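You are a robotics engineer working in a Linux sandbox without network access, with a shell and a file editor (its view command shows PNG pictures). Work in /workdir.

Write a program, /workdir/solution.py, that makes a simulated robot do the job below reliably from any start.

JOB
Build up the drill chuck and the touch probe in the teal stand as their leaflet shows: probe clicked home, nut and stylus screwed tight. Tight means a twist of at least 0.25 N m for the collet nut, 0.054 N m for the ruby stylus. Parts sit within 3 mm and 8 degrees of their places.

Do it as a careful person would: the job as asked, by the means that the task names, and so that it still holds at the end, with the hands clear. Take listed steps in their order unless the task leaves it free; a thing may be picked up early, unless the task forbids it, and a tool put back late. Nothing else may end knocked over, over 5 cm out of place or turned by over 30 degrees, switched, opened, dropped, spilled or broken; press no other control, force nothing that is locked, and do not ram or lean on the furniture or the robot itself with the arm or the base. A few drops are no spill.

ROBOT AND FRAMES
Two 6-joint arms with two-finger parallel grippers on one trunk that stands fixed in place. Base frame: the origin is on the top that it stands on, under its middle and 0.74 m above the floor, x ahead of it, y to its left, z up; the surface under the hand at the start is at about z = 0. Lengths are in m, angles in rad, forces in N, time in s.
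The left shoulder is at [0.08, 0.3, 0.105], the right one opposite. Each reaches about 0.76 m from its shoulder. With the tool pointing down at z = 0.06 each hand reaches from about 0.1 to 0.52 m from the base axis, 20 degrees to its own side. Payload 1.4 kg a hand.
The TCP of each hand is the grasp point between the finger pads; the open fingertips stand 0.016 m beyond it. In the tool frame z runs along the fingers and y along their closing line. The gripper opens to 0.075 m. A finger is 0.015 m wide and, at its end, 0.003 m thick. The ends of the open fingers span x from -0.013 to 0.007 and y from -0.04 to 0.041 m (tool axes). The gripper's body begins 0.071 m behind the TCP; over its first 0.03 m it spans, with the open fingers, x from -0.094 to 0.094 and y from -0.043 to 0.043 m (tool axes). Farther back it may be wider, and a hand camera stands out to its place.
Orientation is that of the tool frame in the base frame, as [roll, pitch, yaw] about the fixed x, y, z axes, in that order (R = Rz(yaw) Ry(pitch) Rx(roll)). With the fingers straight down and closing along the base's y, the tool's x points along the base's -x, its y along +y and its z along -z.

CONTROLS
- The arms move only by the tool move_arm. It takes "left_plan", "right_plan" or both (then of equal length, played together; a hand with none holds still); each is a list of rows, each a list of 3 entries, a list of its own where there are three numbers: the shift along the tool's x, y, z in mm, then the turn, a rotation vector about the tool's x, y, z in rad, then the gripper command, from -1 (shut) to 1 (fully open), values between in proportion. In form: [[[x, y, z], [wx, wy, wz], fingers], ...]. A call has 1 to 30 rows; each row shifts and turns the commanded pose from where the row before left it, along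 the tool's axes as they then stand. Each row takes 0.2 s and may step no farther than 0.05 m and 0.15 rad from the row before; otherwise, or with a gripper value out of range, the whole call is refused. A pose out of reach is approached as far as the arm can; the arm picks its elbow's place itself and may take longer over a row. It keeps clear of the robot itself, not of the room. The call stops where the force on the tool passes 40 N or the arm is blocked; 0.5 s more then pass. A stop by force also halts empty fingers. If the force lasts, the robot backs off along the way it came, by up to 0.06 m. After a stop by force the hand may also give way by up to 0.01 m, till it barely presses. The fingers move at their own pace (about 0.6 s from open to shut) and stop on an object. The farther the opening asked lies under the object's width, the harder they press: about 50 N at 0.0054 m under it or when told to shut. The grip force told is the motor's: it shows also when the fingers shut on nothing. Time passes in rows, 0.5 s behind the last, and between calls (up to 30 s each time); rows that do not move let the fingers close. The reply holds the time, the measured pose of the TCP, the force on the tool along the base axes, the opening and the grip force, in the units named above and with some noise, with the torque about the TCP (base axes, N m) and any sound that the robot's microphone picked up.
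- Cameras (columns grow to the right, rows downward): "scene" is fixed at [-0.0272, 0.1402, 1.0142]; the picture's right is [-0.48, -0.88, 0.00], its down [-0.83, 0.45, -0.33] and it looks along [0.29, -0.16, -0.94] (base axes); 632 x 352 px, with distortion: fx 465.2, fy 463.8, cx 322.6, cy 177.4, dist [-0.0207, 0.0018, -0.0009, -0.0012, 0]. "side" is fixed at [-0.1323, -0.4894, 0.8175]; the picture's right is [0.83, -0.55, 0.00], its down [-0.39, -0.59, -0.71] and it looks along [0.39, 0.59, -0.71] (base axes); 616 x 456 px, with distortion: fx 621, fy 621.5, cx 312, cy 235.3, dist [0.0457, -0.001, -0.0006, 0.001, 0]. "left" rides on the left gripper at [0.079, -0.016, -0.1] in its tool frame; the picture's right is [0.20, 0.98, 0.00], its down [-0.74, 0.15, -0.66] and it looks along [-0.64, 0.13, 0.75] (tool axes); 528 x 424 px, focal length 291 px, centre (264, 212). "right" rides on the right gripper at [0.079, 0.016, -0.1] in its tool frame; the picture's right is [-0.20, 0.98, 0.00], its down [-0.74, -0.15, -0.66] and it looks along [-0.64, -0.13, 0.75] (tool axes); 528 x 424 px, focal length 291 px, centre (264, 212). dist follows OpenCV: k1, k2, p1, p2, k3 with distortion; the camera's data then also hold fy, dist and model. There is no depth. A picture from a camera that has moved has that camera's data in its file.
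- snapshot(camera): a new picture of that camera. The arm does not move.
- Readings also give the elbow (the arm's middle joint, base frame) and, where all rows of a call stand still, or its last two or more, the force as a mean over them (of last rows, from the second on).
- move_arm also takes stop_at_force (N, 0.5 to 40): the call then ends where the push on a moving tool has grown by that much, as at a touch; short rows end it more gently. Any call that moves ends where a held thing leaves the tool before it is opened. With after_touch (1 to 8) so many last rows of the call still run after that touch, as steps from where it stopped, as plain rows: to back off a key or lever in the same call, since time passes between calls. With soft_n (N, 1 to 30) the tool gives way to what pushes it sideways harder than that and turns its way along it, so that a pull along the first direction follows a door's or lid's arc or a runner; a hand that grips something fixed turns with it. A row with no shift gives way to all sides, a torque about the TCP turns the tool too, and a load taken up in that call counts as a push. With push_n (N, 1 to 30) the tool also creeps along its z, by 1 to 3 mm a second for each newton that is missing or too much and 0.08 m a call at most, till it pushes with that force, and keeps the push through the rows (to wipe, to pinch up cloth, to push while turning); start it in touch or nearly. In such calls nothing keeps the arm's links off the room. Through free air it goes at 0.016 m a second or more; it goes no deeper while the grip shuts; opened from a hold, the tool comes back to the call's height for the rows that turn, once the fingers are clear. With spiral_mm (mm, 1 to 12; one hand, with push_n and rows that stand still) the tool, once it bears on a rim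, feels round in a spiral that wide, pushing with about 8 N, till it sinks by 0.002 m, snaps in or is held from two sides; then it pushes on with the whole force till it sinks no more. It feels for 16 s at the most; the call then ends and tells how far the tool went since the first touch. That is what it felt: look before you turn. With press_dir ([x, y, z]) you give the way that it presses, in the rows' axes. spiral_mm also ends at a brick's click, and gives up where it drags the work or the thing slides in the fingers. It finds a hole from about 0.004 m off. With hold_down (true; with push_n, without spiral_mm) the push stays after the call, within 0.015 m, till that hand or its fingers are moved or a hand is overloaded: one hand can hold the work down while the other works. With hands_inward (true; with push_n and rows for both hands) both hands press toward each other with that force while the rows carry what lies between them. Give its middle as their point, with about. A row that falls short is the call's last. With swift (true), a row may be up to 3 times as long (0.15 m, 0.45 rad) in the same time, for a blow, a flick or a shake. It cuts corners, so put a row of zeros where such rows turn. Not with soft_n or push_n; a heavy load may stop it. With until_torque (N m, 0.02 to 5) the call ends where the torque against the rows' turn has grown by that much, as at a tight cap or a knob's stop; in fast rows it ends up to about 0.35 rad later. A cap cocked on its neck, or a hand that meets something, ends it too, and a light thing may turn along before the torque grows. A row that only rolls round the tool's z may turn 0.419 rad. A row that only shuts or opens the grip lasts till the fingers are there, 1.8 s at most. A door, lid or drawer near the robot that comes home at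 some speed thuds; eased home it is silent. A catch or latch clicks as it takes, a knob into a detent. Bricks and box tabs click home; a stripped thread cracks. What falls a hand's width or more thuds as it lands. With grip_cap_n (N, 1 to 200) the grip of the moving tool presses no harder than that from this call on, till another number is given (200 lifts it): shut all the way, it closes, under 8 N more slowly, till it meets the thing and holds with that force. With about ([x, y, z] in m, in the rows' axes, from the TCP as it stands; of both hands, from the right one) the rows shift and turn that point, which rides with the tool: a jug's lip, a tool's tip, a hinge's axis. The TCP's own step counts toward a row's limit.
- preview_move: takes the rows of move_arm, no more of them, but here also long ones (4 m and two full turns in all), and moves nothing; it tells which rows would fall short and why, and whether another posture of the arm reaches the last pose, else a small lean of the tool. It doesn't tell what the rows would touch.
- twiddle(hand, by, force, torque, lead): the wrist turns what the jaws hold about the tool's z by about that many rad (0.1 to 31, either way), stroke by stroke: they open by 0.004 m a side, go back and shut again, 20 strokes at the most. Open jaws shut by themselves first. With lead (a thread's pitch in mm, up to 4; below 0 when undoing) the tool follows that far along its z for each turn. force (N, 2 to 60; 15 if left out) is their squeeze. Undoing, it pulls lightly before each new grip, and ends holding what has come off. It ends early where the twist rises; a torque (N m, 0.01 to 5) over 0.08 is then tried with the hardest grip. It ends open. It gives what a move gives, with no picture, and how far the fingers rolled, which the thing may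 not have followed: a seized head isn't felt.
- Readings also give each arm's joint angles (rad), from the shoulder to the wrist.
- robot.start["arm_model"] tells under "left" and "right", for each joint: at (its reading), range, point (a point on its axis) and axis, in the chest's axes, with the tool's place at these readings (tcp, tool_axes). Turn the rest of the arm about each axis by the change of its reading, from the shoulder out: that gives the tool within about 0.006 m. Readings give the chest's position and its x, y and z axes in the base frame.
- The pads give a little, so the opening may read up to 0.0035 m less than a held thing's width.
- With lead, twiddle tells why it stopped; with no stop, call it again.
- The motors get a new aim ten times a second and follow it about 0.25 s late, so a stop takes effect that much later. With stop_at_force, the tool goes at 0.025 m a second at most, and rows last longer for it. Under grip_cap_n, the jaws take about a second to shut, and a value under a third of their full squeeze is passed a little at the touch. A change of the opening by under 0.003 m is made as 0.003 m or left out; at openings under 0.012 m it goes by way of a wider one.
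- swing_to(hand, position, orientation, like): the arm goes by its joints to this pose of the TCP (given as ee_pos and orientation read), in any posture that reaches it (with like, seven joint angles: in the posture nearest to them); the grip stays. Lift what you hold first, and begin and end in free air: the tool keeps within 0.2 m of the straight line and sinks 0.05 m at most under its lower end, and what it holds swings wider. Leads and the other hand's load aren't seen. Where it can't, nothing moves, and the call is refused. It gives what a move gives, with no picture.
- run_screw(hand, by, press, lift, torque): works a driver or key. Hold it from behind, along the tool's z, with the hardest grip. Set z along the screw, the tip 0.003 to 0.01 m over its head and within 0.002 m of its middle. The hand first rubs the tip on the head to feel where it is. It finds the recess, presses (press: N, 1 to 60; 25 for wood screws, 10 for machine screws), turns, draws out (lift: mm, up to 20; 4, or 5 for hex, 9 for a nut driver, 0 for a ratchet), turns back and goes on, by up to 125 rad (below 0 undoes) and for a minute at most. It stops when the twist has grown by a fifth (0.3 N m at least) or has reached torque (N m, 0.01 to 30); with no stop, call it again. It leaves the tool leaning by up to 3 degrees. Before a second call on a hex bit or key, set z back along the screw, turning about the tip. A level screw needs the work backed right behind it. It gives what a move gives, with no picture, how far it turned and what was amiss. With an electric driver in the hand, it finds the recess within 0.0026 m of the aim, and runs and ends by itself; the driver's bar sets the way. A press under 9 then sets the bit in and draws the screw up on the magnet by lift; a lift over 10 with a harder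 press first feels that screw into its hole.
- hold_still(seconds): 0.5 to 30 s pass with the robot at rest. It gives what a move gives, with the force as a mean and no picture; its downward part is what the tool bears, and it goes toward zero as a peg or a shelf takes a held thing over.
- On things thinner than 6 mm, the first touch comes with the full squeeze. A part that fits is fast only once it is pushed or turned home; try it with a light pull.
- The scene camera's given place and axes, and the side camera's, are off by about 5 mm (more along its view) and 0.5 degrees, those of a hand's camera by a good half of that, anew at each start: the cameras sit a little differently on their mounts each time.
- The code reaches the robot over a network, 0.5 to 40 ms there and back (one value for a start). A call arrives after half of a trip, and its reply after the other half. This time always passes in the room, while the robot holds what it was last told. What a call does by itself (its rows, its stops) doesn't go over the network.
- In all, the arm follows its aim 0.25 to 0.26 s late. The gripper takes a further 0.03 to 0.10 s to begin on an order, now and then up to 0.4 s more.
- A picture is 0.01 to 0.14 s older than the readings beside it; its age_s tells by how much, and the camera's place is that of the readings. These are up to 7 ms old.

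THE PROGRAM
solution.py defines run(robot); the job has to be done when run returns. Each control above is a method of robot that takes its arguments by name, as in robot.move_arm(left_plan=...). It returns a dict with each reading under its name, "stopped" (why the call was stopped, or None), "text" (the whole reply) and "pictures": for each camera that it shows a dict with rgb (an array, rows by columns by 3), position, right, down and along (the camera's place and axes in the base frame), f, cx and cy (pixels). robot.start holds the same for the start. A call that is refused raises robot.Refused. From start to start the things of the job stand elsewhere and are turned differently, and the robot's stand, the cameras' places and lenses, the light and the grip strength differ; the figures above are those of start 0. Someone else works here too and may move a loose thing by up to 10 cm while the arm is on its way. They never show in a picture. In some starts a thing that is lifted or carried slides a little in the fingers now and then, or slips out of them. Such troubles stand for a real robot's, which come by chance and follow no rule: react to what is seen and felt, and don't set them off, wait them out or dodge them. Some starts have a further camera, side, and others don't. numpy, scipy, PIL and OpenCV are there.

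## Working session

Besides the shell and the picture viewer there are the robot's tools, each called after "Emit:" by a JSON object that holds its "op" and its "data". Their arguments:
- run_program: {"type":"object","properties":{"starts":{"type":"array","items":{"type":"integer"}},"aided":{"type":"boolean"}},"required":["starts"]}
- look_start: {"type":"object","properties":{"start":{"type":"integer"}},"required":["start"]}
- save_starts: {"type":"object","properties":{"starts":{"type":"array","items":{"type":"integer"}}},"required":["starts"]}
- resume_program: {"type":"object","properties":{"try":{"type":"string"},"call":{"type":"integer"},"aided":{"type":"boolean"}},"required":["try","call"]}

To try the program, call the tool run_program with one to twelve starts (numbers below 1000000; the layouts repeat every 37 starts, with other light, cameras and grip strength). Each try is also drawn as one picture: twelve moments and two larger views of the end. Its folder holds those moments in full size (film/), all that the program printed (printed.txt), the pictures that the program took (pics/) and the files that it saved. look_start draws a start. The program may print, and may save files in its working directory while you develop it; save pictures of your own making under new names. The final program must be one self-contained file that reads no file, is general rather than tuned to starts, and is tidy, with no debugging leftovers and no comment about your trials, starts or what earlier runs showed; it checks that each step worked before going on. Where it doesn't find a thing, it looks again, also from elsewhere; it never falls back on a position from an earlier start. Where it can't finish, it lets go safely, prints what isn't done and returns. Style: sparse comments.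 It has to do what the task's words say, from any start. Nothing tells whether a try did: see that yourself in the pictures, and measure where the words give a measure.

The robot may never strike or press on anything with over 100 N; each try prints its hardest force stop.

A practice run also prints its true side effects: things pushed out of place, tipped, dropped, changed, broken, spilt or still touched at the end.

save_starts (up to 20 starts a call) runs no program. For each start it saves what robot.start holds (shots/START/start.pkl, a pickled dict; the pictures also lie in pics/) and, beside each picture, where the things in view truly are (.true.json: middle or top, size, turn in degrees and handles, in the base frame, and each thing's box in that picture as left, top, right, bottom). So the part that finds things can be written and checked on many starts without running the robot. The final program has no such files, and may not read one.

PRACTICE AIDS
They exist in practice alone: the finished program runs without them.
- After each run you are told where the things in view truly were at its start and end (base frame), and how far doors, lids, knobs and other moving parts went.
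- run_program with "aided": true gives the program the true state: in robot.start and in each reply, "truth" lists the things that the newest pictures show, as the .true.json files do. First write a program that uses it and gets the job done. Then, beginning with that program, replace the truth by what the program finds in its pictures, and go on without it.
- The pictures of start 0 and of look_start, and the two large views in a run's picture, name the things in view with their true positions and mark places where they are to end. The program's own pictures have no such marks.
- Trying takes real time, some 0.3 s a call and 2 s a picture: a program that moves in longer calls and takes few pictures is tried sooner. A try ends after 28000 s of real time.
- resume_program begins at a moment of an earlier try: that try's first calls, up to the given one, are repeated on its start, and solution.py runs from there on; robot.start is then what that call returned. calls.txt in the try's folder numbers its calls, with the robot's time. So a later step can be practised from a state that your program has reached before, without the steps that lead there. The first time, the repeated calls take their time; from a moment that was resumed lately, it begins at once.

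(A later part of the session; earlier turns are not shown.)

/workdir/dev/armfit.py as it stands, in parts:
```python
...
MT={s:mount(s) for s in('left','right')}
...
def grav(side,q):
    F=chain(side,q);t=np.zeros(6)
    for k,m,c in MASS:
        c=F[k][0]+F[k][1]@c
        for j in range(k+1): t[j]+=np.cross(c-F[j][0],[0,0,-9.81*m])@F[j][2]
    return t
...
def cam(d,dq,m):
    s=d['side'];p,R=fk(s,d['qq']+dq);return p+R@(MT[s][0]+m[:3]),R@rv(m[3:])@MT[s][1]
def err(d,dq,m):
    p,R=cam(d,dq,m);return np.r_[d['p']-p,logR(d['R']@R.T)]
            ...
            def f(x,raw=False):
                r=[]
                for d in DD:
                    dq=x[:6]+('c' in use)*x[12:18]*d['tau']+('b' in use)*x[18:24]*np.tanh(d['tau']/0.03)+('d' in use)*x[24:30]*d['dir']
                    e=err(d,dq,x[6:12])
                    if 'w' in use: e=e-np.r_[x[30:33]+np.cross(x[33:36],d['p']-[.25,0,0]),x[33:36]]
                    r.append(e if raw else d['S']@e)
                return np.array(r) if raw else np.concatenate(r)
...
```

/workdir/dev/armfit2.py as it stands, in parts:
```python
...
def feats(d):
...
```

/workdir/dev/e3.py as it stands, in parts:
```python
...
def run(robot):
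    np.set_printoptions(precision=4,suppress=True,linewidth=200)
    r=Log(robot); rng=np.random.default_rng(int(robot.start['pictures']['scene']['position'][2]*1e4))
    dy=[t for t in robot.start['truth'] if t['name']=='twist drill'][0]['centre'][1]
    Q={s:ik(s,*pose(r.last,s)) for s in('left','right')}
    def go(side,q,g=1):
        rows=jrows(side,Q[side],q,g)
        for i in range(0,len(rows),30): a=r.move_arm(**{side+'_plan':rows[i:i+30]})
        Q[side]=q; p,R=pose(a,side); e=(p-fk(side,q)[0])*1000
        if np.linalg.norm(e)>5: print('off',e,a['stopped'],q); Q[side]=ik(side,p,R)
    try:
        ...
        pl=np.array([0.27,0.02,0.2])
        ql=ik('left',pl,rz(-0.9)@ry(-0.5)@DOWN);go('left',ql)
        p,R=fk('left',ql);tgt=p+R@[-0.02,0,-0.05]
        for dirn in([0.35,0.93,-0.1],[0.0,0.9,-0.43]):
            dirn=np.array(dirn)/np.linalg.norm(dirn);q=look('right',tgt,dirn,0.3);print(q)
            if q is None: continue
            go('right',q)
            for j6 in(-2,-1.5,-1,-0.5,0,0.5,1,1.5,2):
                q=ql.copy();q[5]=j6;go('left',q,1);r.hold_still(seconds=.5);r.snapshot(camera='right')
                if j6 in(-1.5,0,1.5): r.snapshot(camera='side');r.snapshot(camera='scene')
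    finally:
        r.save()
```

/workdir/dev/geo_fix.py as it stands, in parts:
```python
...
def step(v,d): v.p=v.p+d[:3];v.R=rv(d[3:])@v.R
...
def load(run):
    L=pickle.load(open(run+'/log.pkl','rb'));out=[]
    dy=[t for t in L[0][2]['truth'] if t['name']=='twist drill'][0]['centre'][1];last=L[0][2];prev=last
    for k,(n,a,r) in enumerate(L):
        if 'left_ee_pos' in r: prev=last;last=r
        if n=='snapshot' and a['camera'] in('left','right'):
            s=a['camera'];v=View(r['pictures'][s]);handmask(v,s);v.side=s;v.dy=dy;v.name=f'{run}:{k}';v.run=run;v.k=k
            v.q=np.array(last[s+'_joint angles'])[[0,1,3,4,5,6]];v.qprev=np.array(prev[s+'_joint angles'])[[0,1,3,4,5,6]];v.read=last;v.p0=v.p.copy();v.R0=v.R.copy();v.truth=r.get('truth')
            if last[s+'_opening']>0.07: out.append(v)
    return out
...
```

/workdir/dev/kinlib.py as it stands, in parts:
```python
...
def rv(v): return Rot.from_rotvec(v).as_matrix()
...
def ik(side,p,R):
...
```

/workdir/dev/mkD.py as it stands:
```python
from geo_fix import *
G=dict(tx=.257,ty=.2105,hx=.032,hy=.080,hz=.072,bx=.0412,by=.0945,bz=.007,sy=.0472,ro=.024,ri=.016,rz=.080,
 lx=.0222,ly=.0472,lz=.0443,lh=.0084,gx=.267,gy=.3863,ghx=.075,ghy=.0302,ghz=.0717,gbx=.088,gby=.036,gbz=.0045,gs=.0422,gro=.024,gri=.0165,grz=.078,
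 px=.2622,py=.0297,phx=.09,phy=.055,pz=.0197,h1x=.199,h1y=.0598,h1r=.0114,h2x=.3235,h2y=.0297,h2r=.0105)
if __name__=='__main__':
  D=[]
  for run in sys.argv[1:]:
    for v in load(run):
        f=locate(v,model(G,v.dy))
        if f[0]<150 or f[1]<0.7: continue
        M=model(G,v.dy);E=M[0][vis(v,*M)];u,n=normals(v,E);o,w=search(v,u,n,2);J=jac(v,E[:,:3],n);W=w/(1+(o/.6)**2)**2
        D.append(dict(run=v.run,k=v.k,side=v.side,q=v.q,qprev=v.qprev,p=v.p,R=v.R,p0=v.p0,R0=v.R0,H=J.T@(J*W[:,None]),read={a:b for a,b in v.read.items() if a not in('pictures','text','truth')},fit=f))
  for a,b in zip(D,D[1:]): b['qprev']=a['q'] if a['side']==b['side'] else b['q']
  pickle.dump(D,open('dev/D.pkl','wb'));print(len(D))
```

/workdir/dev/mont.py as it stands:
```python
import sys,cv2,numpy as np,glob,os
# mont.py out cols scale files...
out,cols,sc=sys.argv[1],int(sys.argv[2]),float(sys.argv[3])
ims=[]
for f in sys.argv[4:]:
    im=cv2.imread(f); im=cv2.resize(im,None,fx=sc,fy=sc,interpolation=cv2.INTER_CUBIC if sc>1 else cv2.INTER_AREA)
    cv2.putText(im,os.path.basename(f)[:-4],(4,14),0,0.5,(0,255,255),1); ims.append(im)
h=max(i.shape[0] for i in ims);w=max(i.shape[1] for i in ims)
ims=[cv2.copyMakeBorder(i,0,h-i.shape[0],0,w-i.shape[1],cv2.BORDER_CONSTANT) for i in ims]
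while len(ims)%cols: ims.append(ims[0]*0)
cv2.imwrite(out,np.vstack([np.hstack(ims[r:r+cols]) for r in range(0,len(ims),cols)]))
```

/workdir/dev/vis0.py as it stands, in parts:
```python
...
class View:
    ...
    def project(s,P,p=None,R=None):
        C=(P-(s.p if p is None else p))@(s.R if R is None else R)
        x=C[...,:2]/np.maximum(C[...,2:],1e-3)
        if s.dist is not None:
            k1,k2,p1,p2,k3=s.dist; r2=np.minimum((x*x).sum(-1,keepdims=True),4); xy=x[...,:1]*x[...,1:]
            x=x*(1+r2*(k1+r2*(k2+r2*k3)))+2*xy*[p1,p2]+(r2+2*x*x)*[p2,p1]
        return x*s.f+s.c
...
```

View /workdir/tmp/m.png

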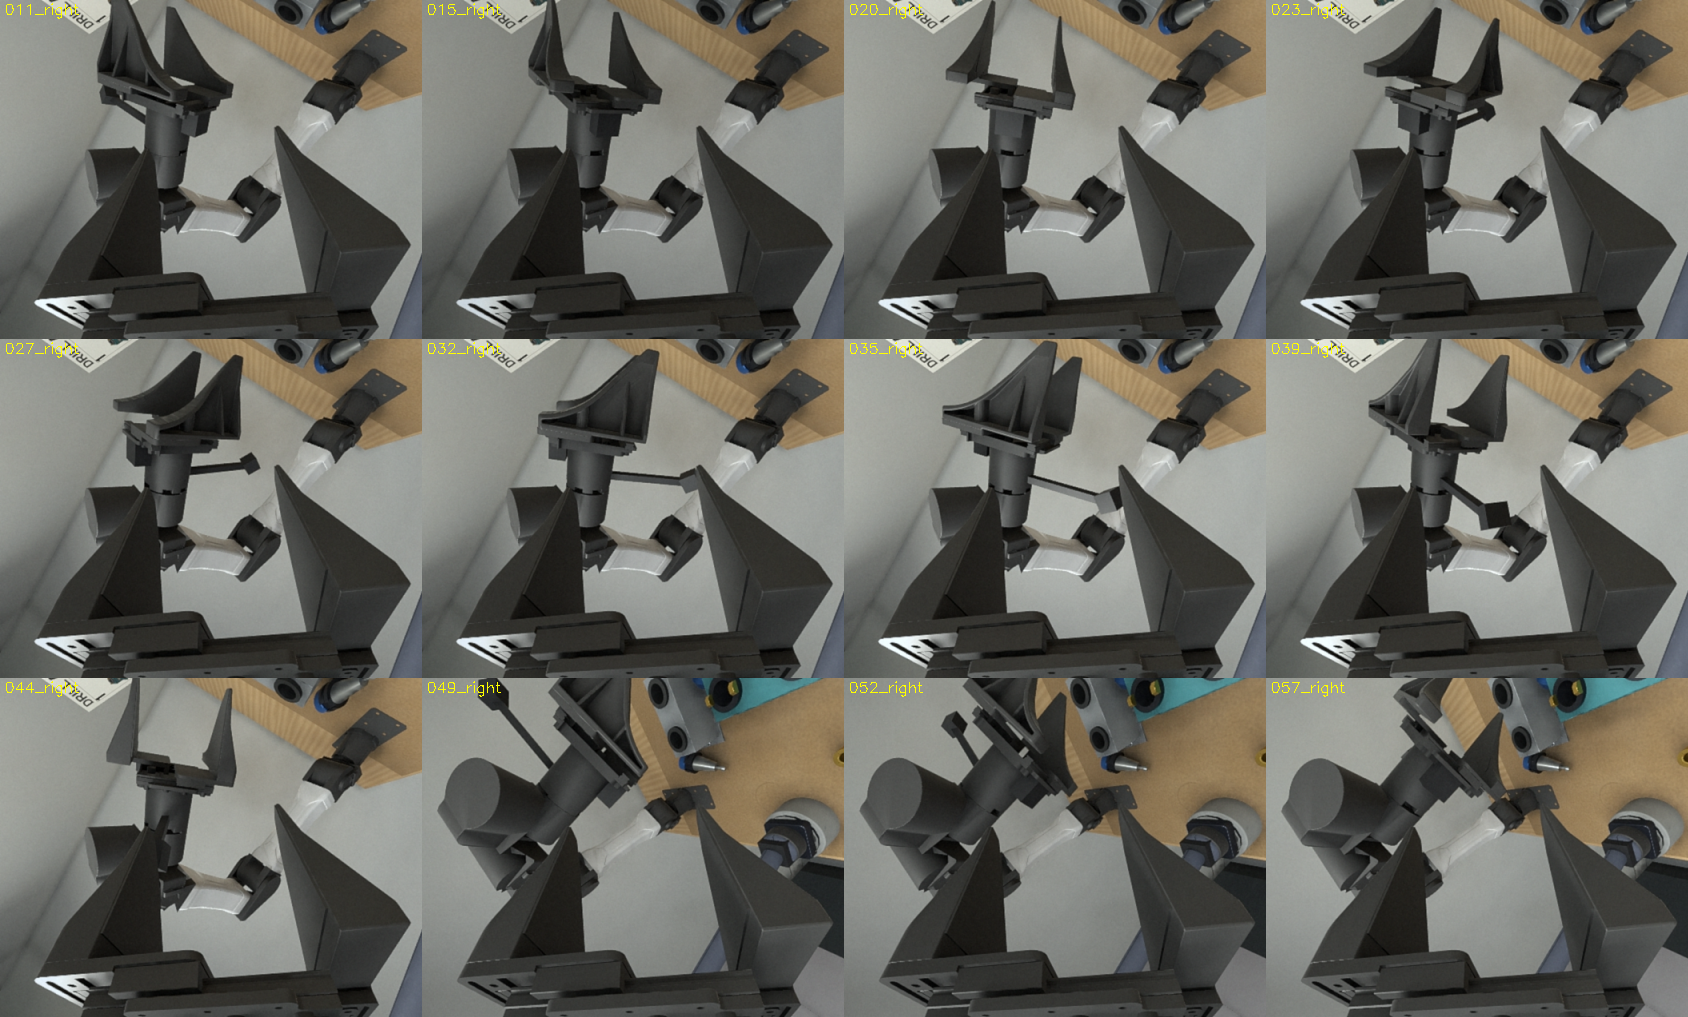

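View /workdir/start0/pics/000_scene.png

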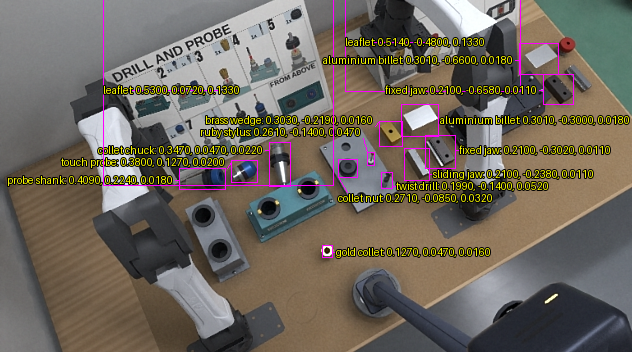

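```bash
cd /workdir; cat dev/armfit.py; cat dev/closeups.py
```

```text
from vis0 import *
D=pickle.load(open('dev/D.pkl','rb'))
def logR(R): return Rot.from_matrix(R).as_rotvec()
def mount(s):
    k=1 if s=='left' else -1
    return np.array([0.07867,-0.0163*k,-0.1002]),Rot.from_matrix(np.array([[0.2028*k,0.9792,0],[-0.7386,0.153*k,-0.6566],[-0.6429,0.1332*k,0.7543]]).T).as_matrix()
MT={s:mount(s) for s in('left','right')}
def chain(side,q):
    s=1 if side=='right' else -1
    p=np.array([0.06,-0.3*s,0.105]);R=np.eye(3);F=[]
    for off,ax,a in(((0,0,0),(0,0,s),q[0]),((.02,0,0),(0,1,0),q[1]),((0,0,.264),(0,1,0),q[2]-PI/2),((.245,0,.06),(0,1,0),q[3]-PI/2),((0,0,-.074),(-s,0,0),q[4]-PI/2),((0,0,0),(0,0,-s),q[5])):
        p=p+R@off;R=R@rv(np.array(ax)*a);F.append((p,R,R@ax))
    return F
MASS=[(1,1.47,(0,0,.13)),(2,.98,(.12,0,.054)),(3,.47,(0,0,-.058)),(4,.4,(0,0,-.004)),(5,.7,(0,0,-.07))]
def grav(side,q):
    F=chain(side,q);t=np.zeros(6)
    for k,m,c in MASS:
        c=F[k][0]+F[k][1]@c
        for j in range(k+1): t[j]+=np.cross(c-F[j][0],[0,0,-9.81*m])@F[j][2]
    return t
for d in D:
    s=d['side'];p=np.array(d['read'][s+'_ee_pos']);R=Rot.from_euler('xyz',d['read'][s+'_orientation']).as_matrix()
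    d['qq']=ik(s,p,R);d['tau']=grav(s,d['qq']);d['dir']=np.sign(d['q']-d['qprev']);d['tp']=p;d['tR']=R
    d['S']=np.linalg.cholesky(np.linalg.inv(np.linalg.inv(d['H'])*0.25+np.diag([2e-4]*3+[6e-4]*3)**2)).T
def cam(d,dq,m):
    s=d['side'];p,R=fk(s,d['qq']+dq);return p+R@(MT[s][0]+m[:3]),R@rv(m[3:])@MT[s][1]
def err(d,dq,m):
    p,R=cam(d,dq,m);return np.r_[d['p']-p,logR(d['R']@R.T)]
def gn(f,x,prior,n=4):
    for i in range(n):
        r=f(x);J=np.column_stack([(f(x+1e-6*e)-r)/1e-6 for e in np.eye(len(x))]);w=1/(1+(r/3)**2) if i>1 else r*0+1
        x=x-np.linalg.solve(J.T@(J*w[:,None])+np.diag(1/prior**2),J.T@(w*r)+x/prior**2)
    return x,np.sqrt((f(x)**2).mean())
if __name__=='__main__':
  for run in sorted({d['run'] for d in D}):
    for s in('left','right'):
        DD=[d for d in D if d['run']==run and d['side']==s]
        for use in('','c','cb','cd','cw','cbdw'):
            def f(x,raw=False):
                r=[]
                for d in DD:
                    dq=x[:6]+('c' in use)*x[12:18]*d['tau']+('b' in use)*x[18:24]*np.tanh(d['tau']/0.03)+('d' in use)*x[24:30]*d['dir']
                    e=err(d,dq,x[6:12])
                    if 'w' in use: e=e-np.r_[x[30:33]+np.cross(x[33:36],d['p']-[.25,0,0]),x[33:36]]
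                    r.append(e if raw else d['S']@e)
                return np.array(r) if raw else np.concatenate(r)
            x,c=gn(f,np.zeros(36),np.r_[[.04]*6,[.003]*3,[.005]*3,[.02]*6,[.01]*6,[.01]*6,[.003]*3,[.005]*3]);e=f(x,True)
            print(run[-7:],s,use,len(DD),'chi %.2f'%c,(e.std(0)*1000).round(2))
            if use in('cbdw',): print('   ',(x*1000).round(1).reshape(6,6).tolist())
from mkD import *
D=pickle.load(open('dev/D.pkl','rb'));loc={(d['run'],d['k']):d for d in D}
def views():
    for run in sorted({d['run'] for d in D}):
        T={t['name']:t for t in pickle.load(open(run+'/log.pkl','rb'))[0][2]['truth']}
        for v in load(run):
            if (run,v.k) in loc: v.p=loc[run,v.k]['p'];v.R=loc[run,v.k]['R'];v.T=T;yield v
if __name__=='__main__':
  V=list(views());rows=[]
  for n,half in(('collet chuck',.07),('probe shank',.07),('touch probe',.04),('gold collet',.03),('twist drill',.06),('collet nut',.032),('ruby stylus',.04)):
    c=[]
    for v in V:
        P=np.array(v.T[n]['centre']);ring=P+np.array([[1,0,0],[-1,0,0],[0,1,0],[0,-1,0],[0,0,0]])*half*(.7 if half<.1 and n not in('twist drill','ruby stylus') else .15)
        if v.sees(v.project(ring)).all() and not hidden(ring,v.p,*model(G,v.dy)[1:])[[4]].any(): c.append((np.linalg.norm(P-v.p),v))
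    c.sort(key=lambda a:a[0]);ims=[]
    for d,v in c[:5]:
        P=np.array(v.T[n]['centre']);a=unit(P-v.p);r=unit(np.cross(a,[0,0,1]));dn=np.cross(a,r)
        s=np.linspace(-half,half,280);u=v.project(P+s[None,:,None]*r+s[:,None,None]*dn).astype(np.float32)
        im=cv2.remap(v.rgb[...,::-1].copy(),u[...,0],u[...,1],cv2.INTER_CUBIC);ims.append((255*(im/255)**.75).astype(np.uint8))
    while len(ims)<5: ims.append(np.zeros((280,280,3),np.uint8))
    rows.append(np.hstack(ims))
  cv2.imwrite('tmp/l.png',np.vstack(rows))
```

```bash
cd /workdir; cat > dev/shape.py <<'E'
from armfit2 import *
use='omnwWdc'
def params(DD):
    pr=np.concatenate([[DD[0]['f'][k][1]]*len(DD[0]['f'][k][0]) for k in use])
    A=[np.array(sum((d['f'][k][0] for k in use),[])).T for d in DD];x=np.zeros(len(pr))
    for it in range(3):
        e=[err(d,x[:6],np.zeros(6))-a[:,6:]@x[6:] for d,a in zip(DD,A)]
        J=np.vstack([d['S']@a for d,a in zip(DD,A)]);r=np.concatenate([d['S']@a for d,a in zip(DD,e)])
        w=1/(1+(r/4)**2) if it else r*0+1
        x=x+np.linalg.solve(J.T@(J*w[:,None])+np.diag(1/pr**2),J.T@(w*r)-x/pr**2)
    return x
X={s:params([d for d in D if d['run']=='runs/006_start9' and d['side']==s]) for s in('left','right')}
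def true(s,read):
    p=np.array(read[s+'_ee_pos']);R=Rot.from_euler('xyz',read[s+'_orientation']).as_matrix()
    d=dict(side=s,qq=ik(s,p,R),dir=np.zeros(6),tR=R);d['tau']=grav(s,d['qq']);f=feats(d)
    A=np.array(sum((f[k][0] for k in use),[])).T;x=X[s];pc,Rc=cam(d,x[:6],np.zeros(6));e=A[:,6:]@x[6:]
    pc=pc+e[:3];Rc=rv(e[3:])@Rc;Rt=Rc@(rv(x[9:12])@MT[s][1]).T
    return pc,Rc,pc-Rt@(MT[s][0]+x[6:9]),Rt
L=pickle.load(open('runs/007_start9/log.pkl','rb'));VV=[]
for k,(n,a,r) in enumerate(L):
    if 'left_ee_pos' in r: last=r
    if n=='snapshot' and a['camera']=='right':
        v=View(r['pictures']['right']);v.p,v.R=true('right',last)[:2];v.tp,v.tR=true('left',last)[2:];v.k=k;VV.append(v)
def rect_view(v,axis,val,sc=3.2):
    a=np.arange(-130,130,1/sc)/1000;z=np.arange(-230,40,1/sc)/1000
    P=np.zeros((len(z),len(a),3));P[...,2]=z[:,None];P[...,axis]=a[None];P[...,1-axis]=val
    u=v.project(v.tp+P@v.tR.T).astype(np.float32);im=cv2.remap(v.rgb[...,::-1].copy(),u[...,0],u[...,1],cv2.INTER_CUBIC);im=(255*(im/255)**.6).astype(np.uint8)
    for t in range(-120,130,20): x=int((t+130)*sc);im[::4,x]=(0,255,255);cv2.putText(im,str(t),(x-12,12),0,.4,(0,0,255))
    for t in range(-220,40,20): y=int((t+230)*sc);im[y,::4]=(0,255,255);cv2.putText(im,str(t),(0,y),0,.4,(0,0,255))
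    return im
if __name__=='__main__':
    for v in VV: print(v.k,v.tR.T@(v.p-v.tp))
    g={v.k:v for v in VV}
    cv2.imwrite('tmp/m.png',np.hstack([rect_view(g[32],0,-.04),rect_view(g[20],1,-0.0)]))
E
python dev/shape.py
```

```text
9 [-0.2162  0.2284 -0.0109]
12 [-0.3044  0.1204 -0.0107]
17 [-0.3301 -0.0194 -0.0105]
20 [-0.2853 -0.1543 -0.0098]
23 [-0.183  -0.2509 -0.0101]
28 [-0.0463 -0.2861 -0.0103]
31 [ 0.0904 -0.2524 -0.0095]
34 [ 0.196  -0.1559 -0.0098]
39 [ 0.2416 -0.0226 -0.0099]
43 [-0.095   0.2747 -0.0765]
46 [-0.2183  0.2188 -0.0757]
51 [-0.3024  0.1065 -0.0752]
54 [-0.3222 -0.0302 -0.0758]
57 [-0.2739 -0.1604 -0.0758]
62 [-0.1694 -0.2501 -0.0743]
65 [-0.0335 -0.28   -0.0757]
68 [ 0.0978 -0.2423 -0.0764]
73 [ 0.1964 -0.1441 -0.0751]Traceback (most recent call last):
  File "/workdir/dev/shape.py", line 34, in <module>
    cv2.imwrite('tmp/m.png',np.hstack([rect_view(g[32],0,-.04),rect_view(g[20],1,-0.0)]))
                                                 ~^^^^
KeyError: 32
```

View /workdir/tmp/m.png

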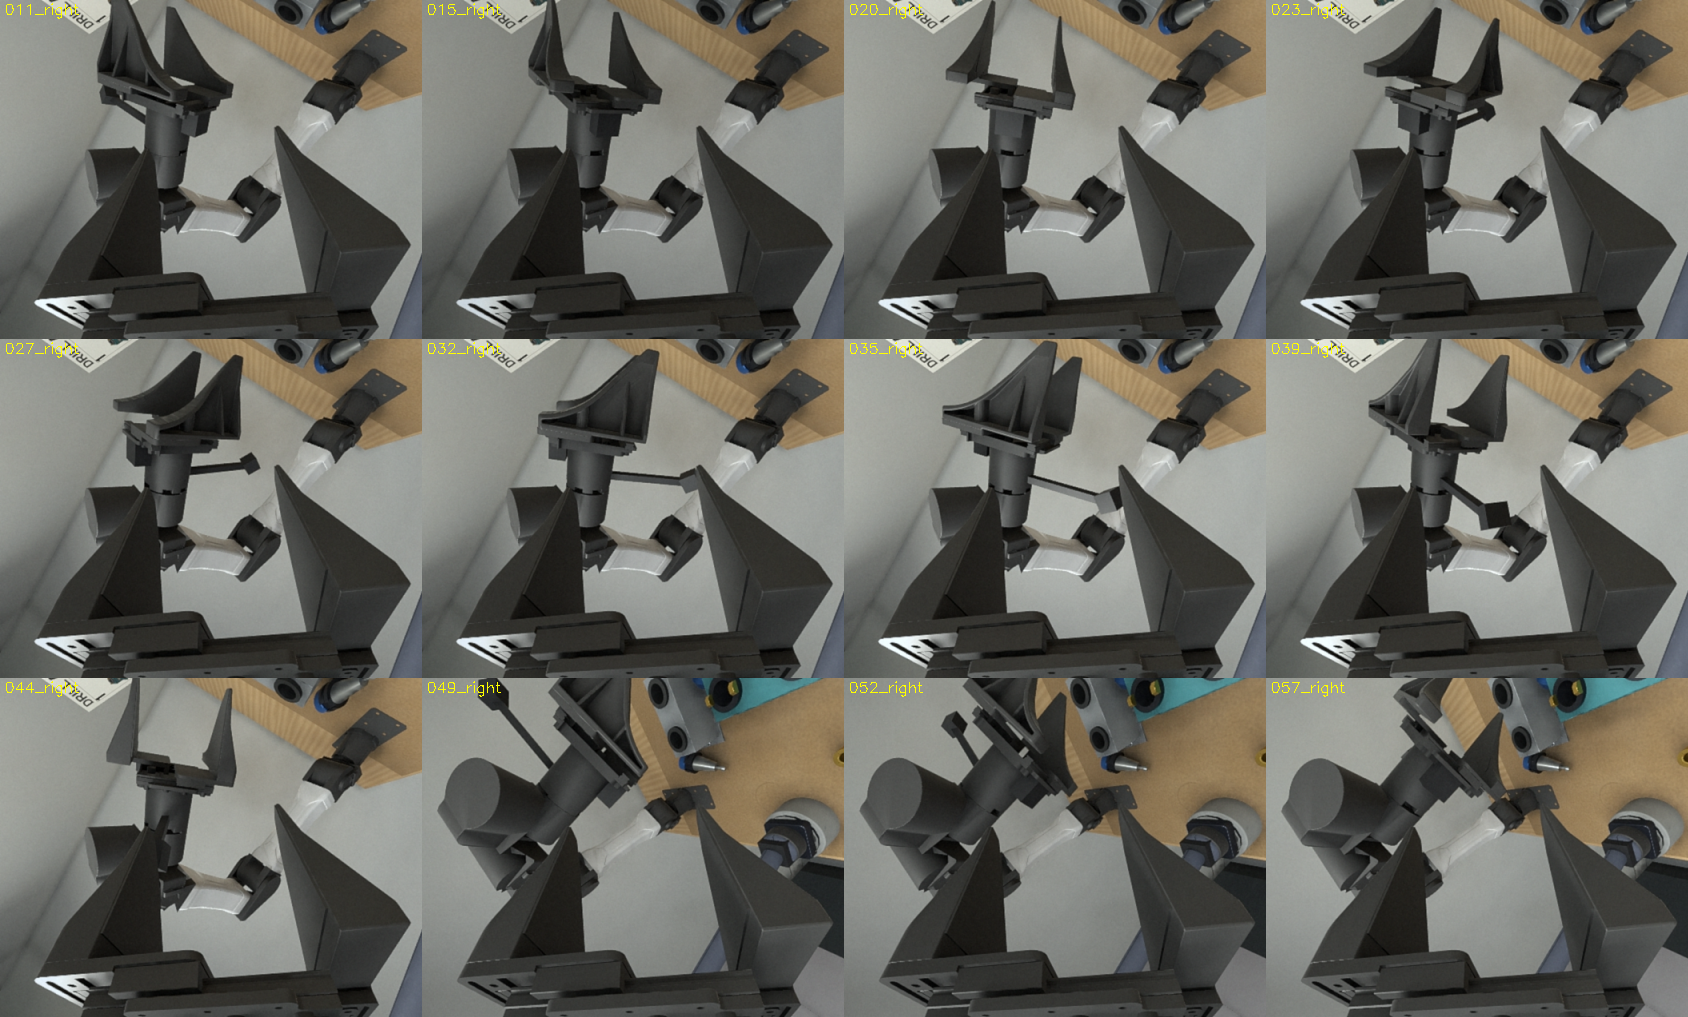

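```bash
cd /workdir; sed -i 's/rect_view(g\[32\],0,-.04),rect_view(g\[20\],1,-0.0)/rect_view(g[28],0,-.04),rect_view(g[17],1,-0.05)/; s/    for v in VV: print(v.k.*//' dev/shape.py; python dev/shape.py
```

```text
(no output)
```

View /workdir/tmp/m.png

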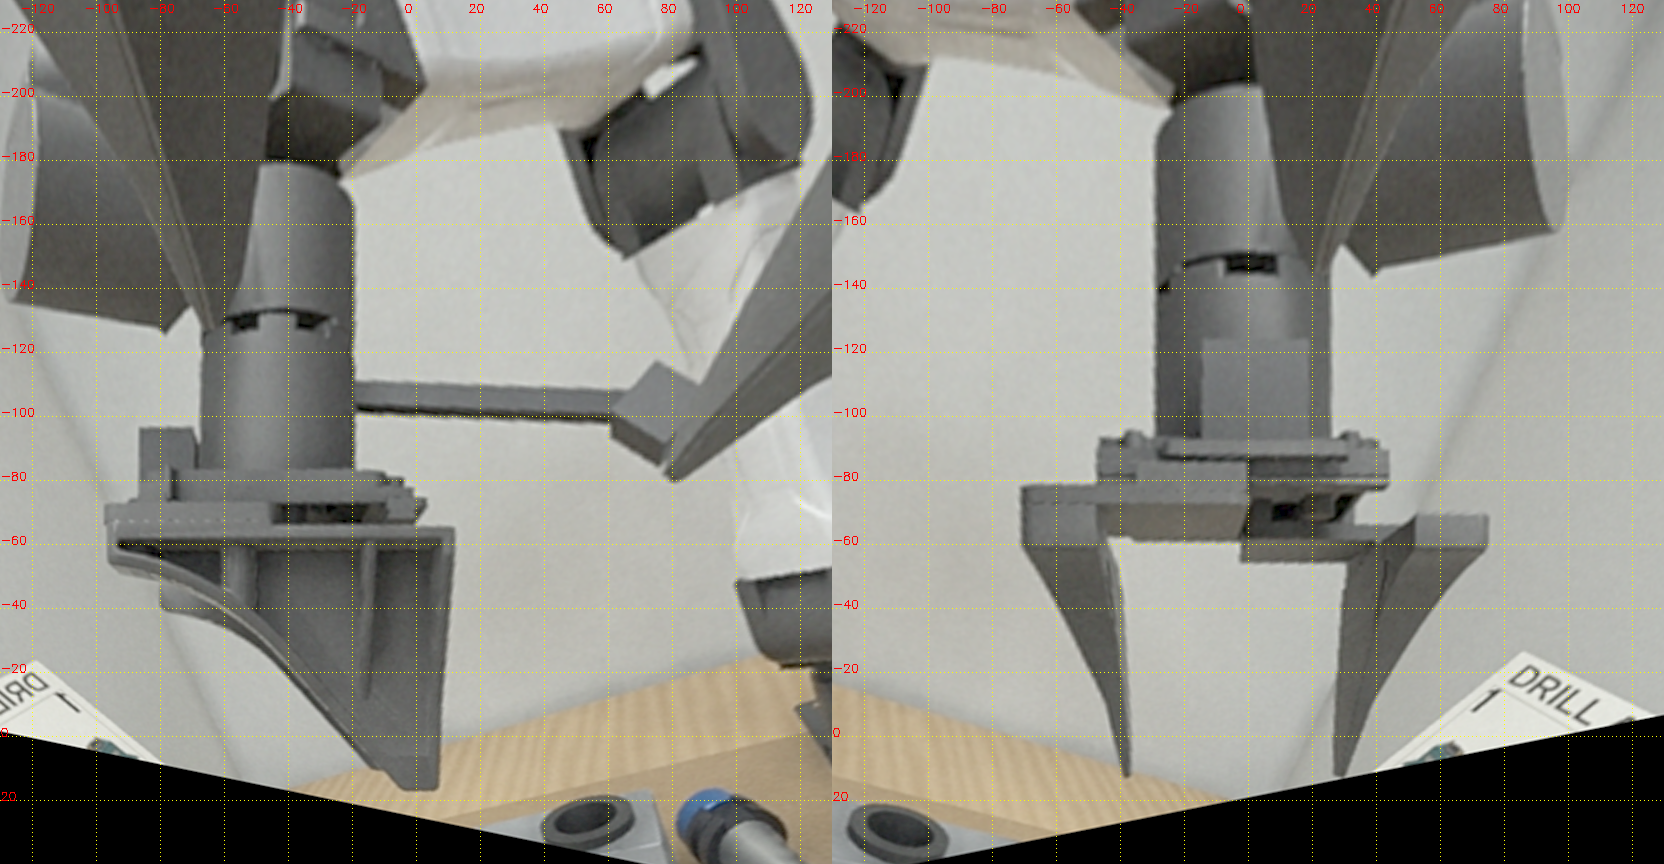

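```bash
cd /workdir
python dev/mont.py tmp/m.png 5 0.55 $(for i in 1 2 3 5 6 8 10 11 12 13 14 15 16 17 18 19 20 21 22 23 24 25 26 27 28; do echo shots/$i/pics/*scene.png; done); python dev/closeups.py; python - <<'E'
import cv2
im=cv2.imread('/workdir/tmp/l.png');cv2.imwrite('/workdir/tmp/l.png',cv2.resize(im,None,fx=.7,fy=.7,interpolation=cv2.INTER_AREA))
E
```

```text
(no output)
```

View /workdir/tmp/m.png

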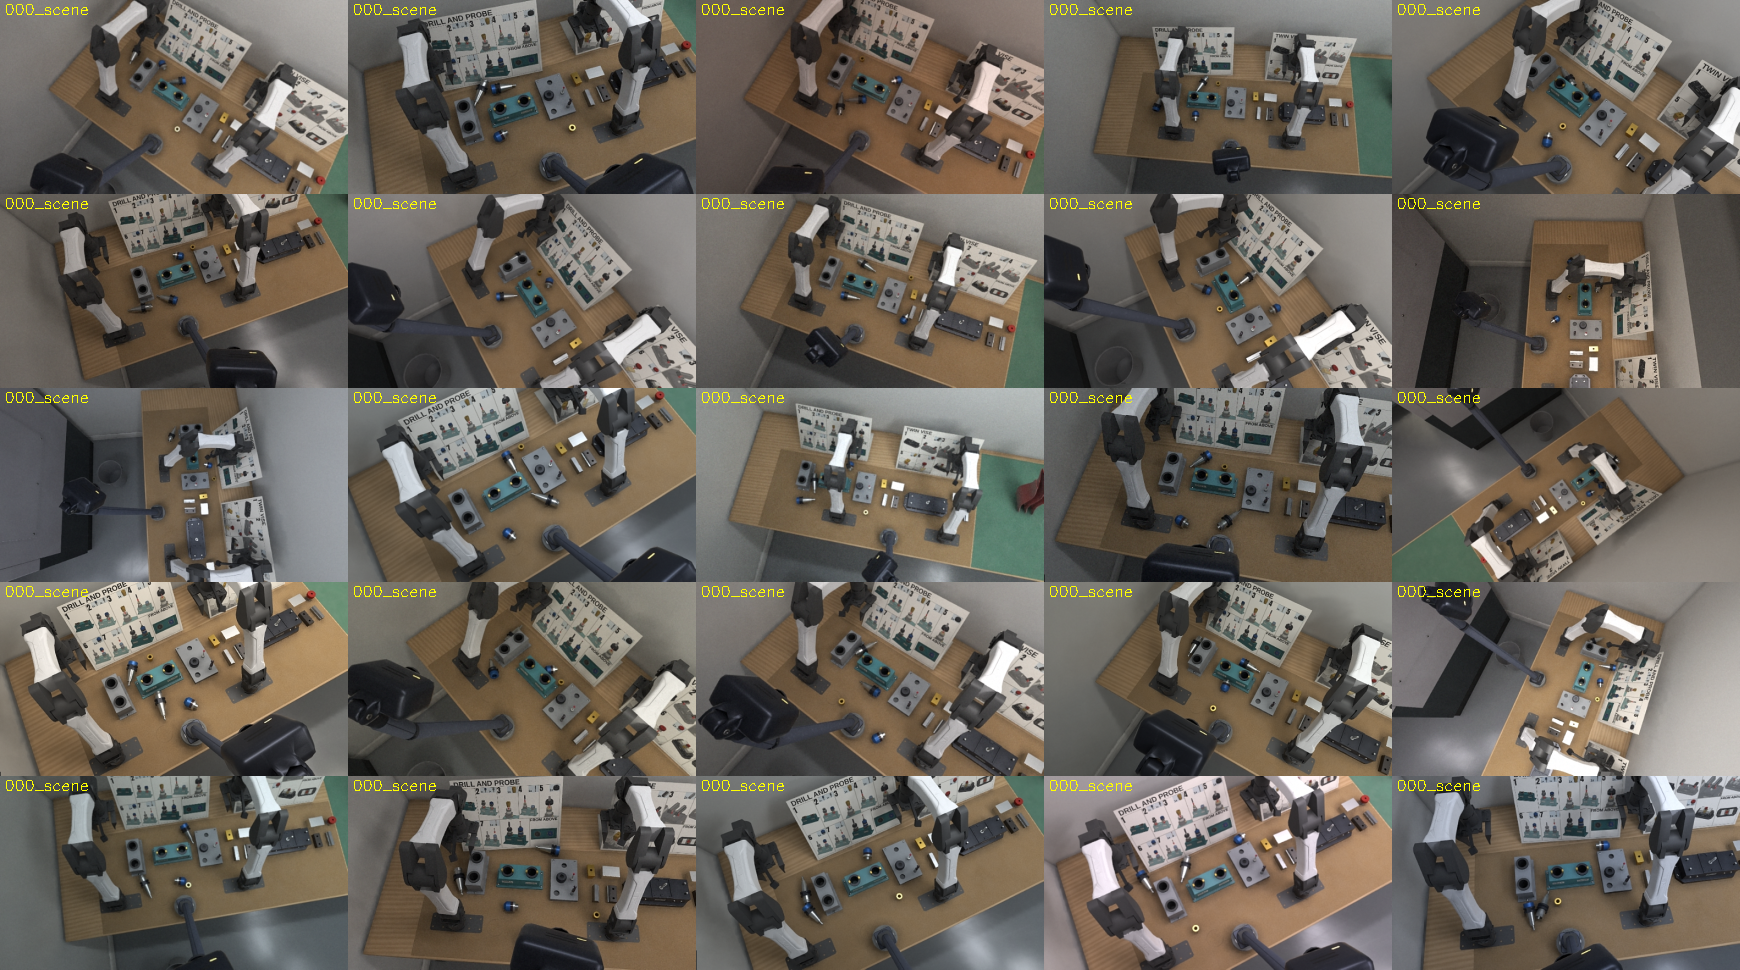

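View /workdir/tmp/l.png

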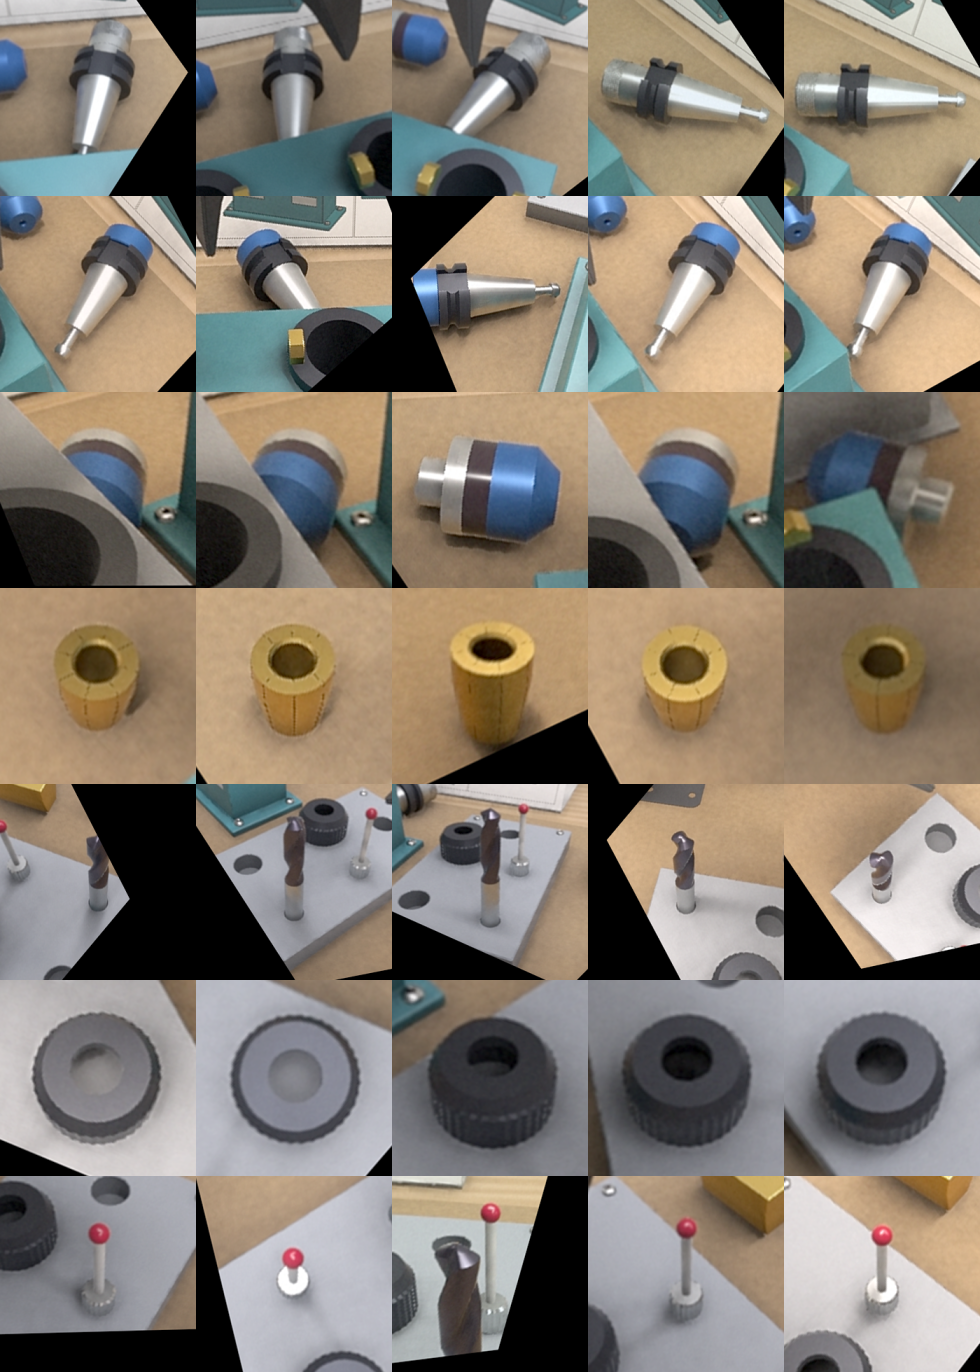

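```bash
mkdir -p /workdir/src; cd /workdir; cat > src/a_geom.py <<'E'
"""Builds up the drill chuck and the touch probe in the teal stand.

Everything is reckoned in the frame of the teal stand (origin under its middle, DRILL socket at +y).
The hand cameras measure the stands' edges, which calibrates the arms and places each picture.
"""
import cv2
import numpy as np
from numpy.linalg import inv, norm
from scipy.spatial.transform import Rotation

PI = np.pi
MM = 0.001
X, Y, Z = np.eye(3)


class Trouble(Exception):
    pass


# ---------------------------------------------------------------- geometry

def unit(v):
    return v / np.maximum(norm(v, axis=-1, keepdims=True), 1e-12)


def pose(shift=(0, 0, 0), turn=(0, 0, 0)):
    shift, turn = np.broadcast_arrays(np.asarray(shift, float), np.asarray(turn, float))
    T = np.zeros(shift.shape[:-1] + (4, 4))
    T[..., :3, :3] = Rotation.from_rotvec(turn.reshape(-1, 3).copy()).as_matrix().reshape(shift.shape + (3,))
    T[..., :3, 3] = shift
    T[..., 3, 3] = 1
    return T


def spin(axis, angle):
    return pose(turn=np.asarray(angle, float)[..., None] * axis)


def frame(origin, z, x=(1, 0.013, 0.007)):
    z = unit(np.asarray(z, float))
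    y = unit(np.cross(z, x))
    T = np.zeros(np.broadcast_shapes(np.shape(origin), y.shape)[:-1] + (4, 4))
    T[..., :3, 0], T[..., :3, 1], T[..., :3, 2], T[..., :3, 3] = np.cross(y, z), y, z, origin
    T[..., 3, 3] = 1
    return T


def carry(T, points):
    return points @ T[..., :3, :3].swapaxes(-1, -2) + T[..., None, :3, 3]


def rotvec(T):
    return Rotation.from_matrix(T[..., :3, :3].reshape(-1, 3, 3)).as_rotvec().reshape(T.shape[:-2] + (3,))


def gap(A, B):
    """Shift and turn, in world axes, that lead from pose A to pose B."""
    return np.concatenate([B[..., :3, 3] - A[..., :3, 3], rotvec(B @ inv(A))], -1)


def nudge(T, step):
    out = pose(turn=step[..., 3:]) @ T
    out[..., :3, 3] = T[..., :3, 3] + step[..., :3]
    return out


def glide(A, B, n):
    return nudge(A, np.linspace(0, 1, n + 1)[1:, None] * gap(A, B))


def tilt(T):
    return np.arccos(np.clip(T[..., 2, 2], -1, 1))


def grid(*axes):
    return np.stack(np.meshgrid(*axes, indexing="ij"), -1).reshape(-1, len(axes))


# ---------------------------------------------------------------- the arm's build

JOINT_AT = np.array([[0, 0, 0], [20, 0, 0], [0, 0, 264], [245, 0, 60], [0, 0, -74], [0, 0, 0]]) * MM
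JOINT_AXIS = np.array([Z, Y, Y, Y, X, Z])
LOW = np.array([-2.5, -1.5, -1.25, -3.07, -1.5, -2.03])
HIGH = np.array([2.5, 2.02, 1.45, -0.07, 1.5, 2.03])
FLANGE = pose([-0.044, 0, -0.1663], PI * Y)
LINK_MASS = [(1, 1.47, (0, 0, 0.13)), (2, 0.98, (0.12, 0, 0.054)), (3, 0.47, (0, 0, -0.058)), (5, 0.7, (0, 0, -0.07))]
FULL_OPEN = 0.075


def chain(q):
    """Frames of the six links and of the tool, from the shoulder."""
    steps = pose(JOINT_AT, q[..., None] * JOINT_AXIS)
    frames = [steps[..., 0, :, :]]
    for j in range(1, 6):
        frames.append(frames[-1] @ steps[..., j, :, :])
    return frames + [frames[-1] @ FLANGE]


def joints_for(T):
    """Joint angles for tool poses given from the shoulder; NaN where out of reach."""
    H = T @ inv(FLANGE)
    x, y, z = np.moveaxis(H[..., :3, 3], -1, 0)
    heading = np.arctan2(y, x)
    M = spin(Z, -heading) @ H
    pitch = np.arctan2(M[..., 0, 2], M[..., 2, 2])
    u, v = np.hypot(x, y) - 0.02 + 0.074 * np.sin(pitch), z + 0.074 * np.cos(pitch)
    upper, fore = 0.264, np.hypot(0.245, 0.06)
    with np.errstate(invalid="ignore"):
        bend = np.arccos((u * u + v * v - upper ** 2 - fore ** 2) / (2 * upper * fore))
    shoulder = np.arctan2(u, v) - np.arctan2(fore * np.sin(bend), upper + fore * np.cos(bend))
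    elbow = bend + np.arctan2(0.06, 0.245) - PI / 2
    return np.stack([heading, shoulder, elbow, pitch - shoulder - elbow, -np.arcsin(np.clip(M[..., 1, 2], -1, 1)),
                     np.arctan2(M[..., 1, 0], M[..., 1, 1])], -1)


def slack(q):
    return np.nan_to_num(np.minimum(q - LOW, HIGH - q).min(-1), nan=-1)


def weight_torque(frames, weights):
    torque = np.zeros(frames[0].shape[:-2] + (6,))
    for link, mass, centre in weights:
        at = carry(frames[link], np.array([centre]))[..., 0, :]
        for j in range(1, min(link, 5) + 1):
            lever = np.cross(at - frames[j][..., :3, 3], -9.81 * mass * Z)
            torque[..., j] += (lever * (frames[j][..., :3, :3] @ JOINT_AXIS[j])).sum(-1)
    return torque


def beads(a, b, n):
    return np.linspace(a, b, n) * MM


def finger_balls():
    """Balls (x, y, z, radius) that fill a finger whose pad lies in the plane y = 0."""
    rows = []
    for z, back, front, thick, n in [(14, -4, 5, 4, 4), (10, -9, 5, 5, 4), (5, -14, 5, 7, 4), (-1, -19, 4, 9, 4),
                                     (-8, -24, 4, 11, 4), (-17, -30, 3, 14, 4), (-28, -38, 1, 18, 4),
                                     (-41, -52, -1, 23, 4), (-57, -80, -4, 31, 6)]:
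        rows.append(beads([back, thick / 2, z, thick / 2], [front, thick / 2, z, thick / 2], n))
    return np.vstack(rows)


FINGER = finger_balls()
PALM = np.vstack([beads([x, -34, -73, 15], [x, 34, -73, 15], 5) for x in (-82, -58, -34, -12)]
                 + [beads([-44, 0, -100, 30], [-44, 0, -166, 32], 4), beads([-80, 0, -95, 20], [-80, 0, -105, 20], 1)])
LINK_BALLS = {0: beads([0, 0, -70, 55], [10, 0, 0, 58], 2), 1: beads([0, 0, 50, 42], [0, 0, 264, 52], 6),
              2: beads([20, 0, 55, 48], [245, 0, 60, 42], 7),
              3: np.vstack([beads([60, 0, -74, 42], [45, 0, -25, 38], 2)])}


def hand_balls(opening, side):
    finger = FINGER + [0, opening / 2, 0, 0]
    camera = np.vstack([beads([-10, 0, -106, 8], [62, -14 * side, -104, 8], 7), beads([78, -16 * side, -101, 21], 0, 1)])
    return np.vstack([finger, finger * [1, -1, 1, 1], PALM, camera])


def moved_balls(T, balls):
    centres = carry(T, balls[:, :3])
    return np.concatenate([centres, np.broadcast_to(balls[:, 3:], centres.shape[:-1] + (1,))], -1)
E
cat > dev/shape2.py <<'E'
from shape import *
import importlib.util
g={};exec(open('src/a_geom.py').read(),g)
def T4(p,R): T=np.eye(4);T[:3,:3]=R;T[:3,3]=p;return T
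def balls(T,side,op=.075):
    B=g['pose']([.06,.3*side,.105]);q=g['joints_for'](np.linalg.inv(B)@T);F=g['chain'](q)
    return np.vstack([g['moved_balls'](B@F[k],b) for k,b in g['LINK_BALLS'].items()]+[g['moved_balls'](T,g['hand_balls'](op,side))])
def over(v,Bs,sc=1.5):
    im=cv2.resize((255*(v.rgb[...,::-1]/255)**.6).astype(np.uint8),None,fx=sc,fy=sc);m=np.zeros(im.shape[:2],np.uint8)
    for b in Bs:
        d=b[:3]-v.p;D=np.linalg.norm(d)
        if d@v.R[:,2]<b[3]: continue
        a=unit(np.cross(d,[.1,.2,1]));c=np.cross(unit(d),a);t=np.arange(16)[:,None]*PI/8
        u=v.project(b[:3]+(a*np.cos(t)+c*np.sin(t))*b[3]*D/np.sqrt(D*D-b[3]**2));cv2.fillConvexPoly(m,np.rint(np.clip(u*sc,-5e3,5e3)).astype(np.int32),1)
    im[(m-cv2.erode(m,np.ones((3,3))))>0]=(0,255,255);return im
ims=[]
for k in(17,28,43,65):
    v=[v for v in VV if v.k==k][0];own=T4(v.p,v.R)@np.linalg.inv(T4(MT['right'][0]+X['right'][6:9],rv(X['right'][9:12])@MT['right'][1]))
    ims.append(over(v,np.vstack([balls(T4(v.tp,v.tR),1),g['moved_balls'](own,g['hand_balls'](.075,-1))[:-8]])))
cv2.imwrite('tmp/m.png',np.vstack([np.hstack(ims[:2]),np.hstack(ims[2:])]))
E
python dev/shape2.py
```

```text
(no output)
```

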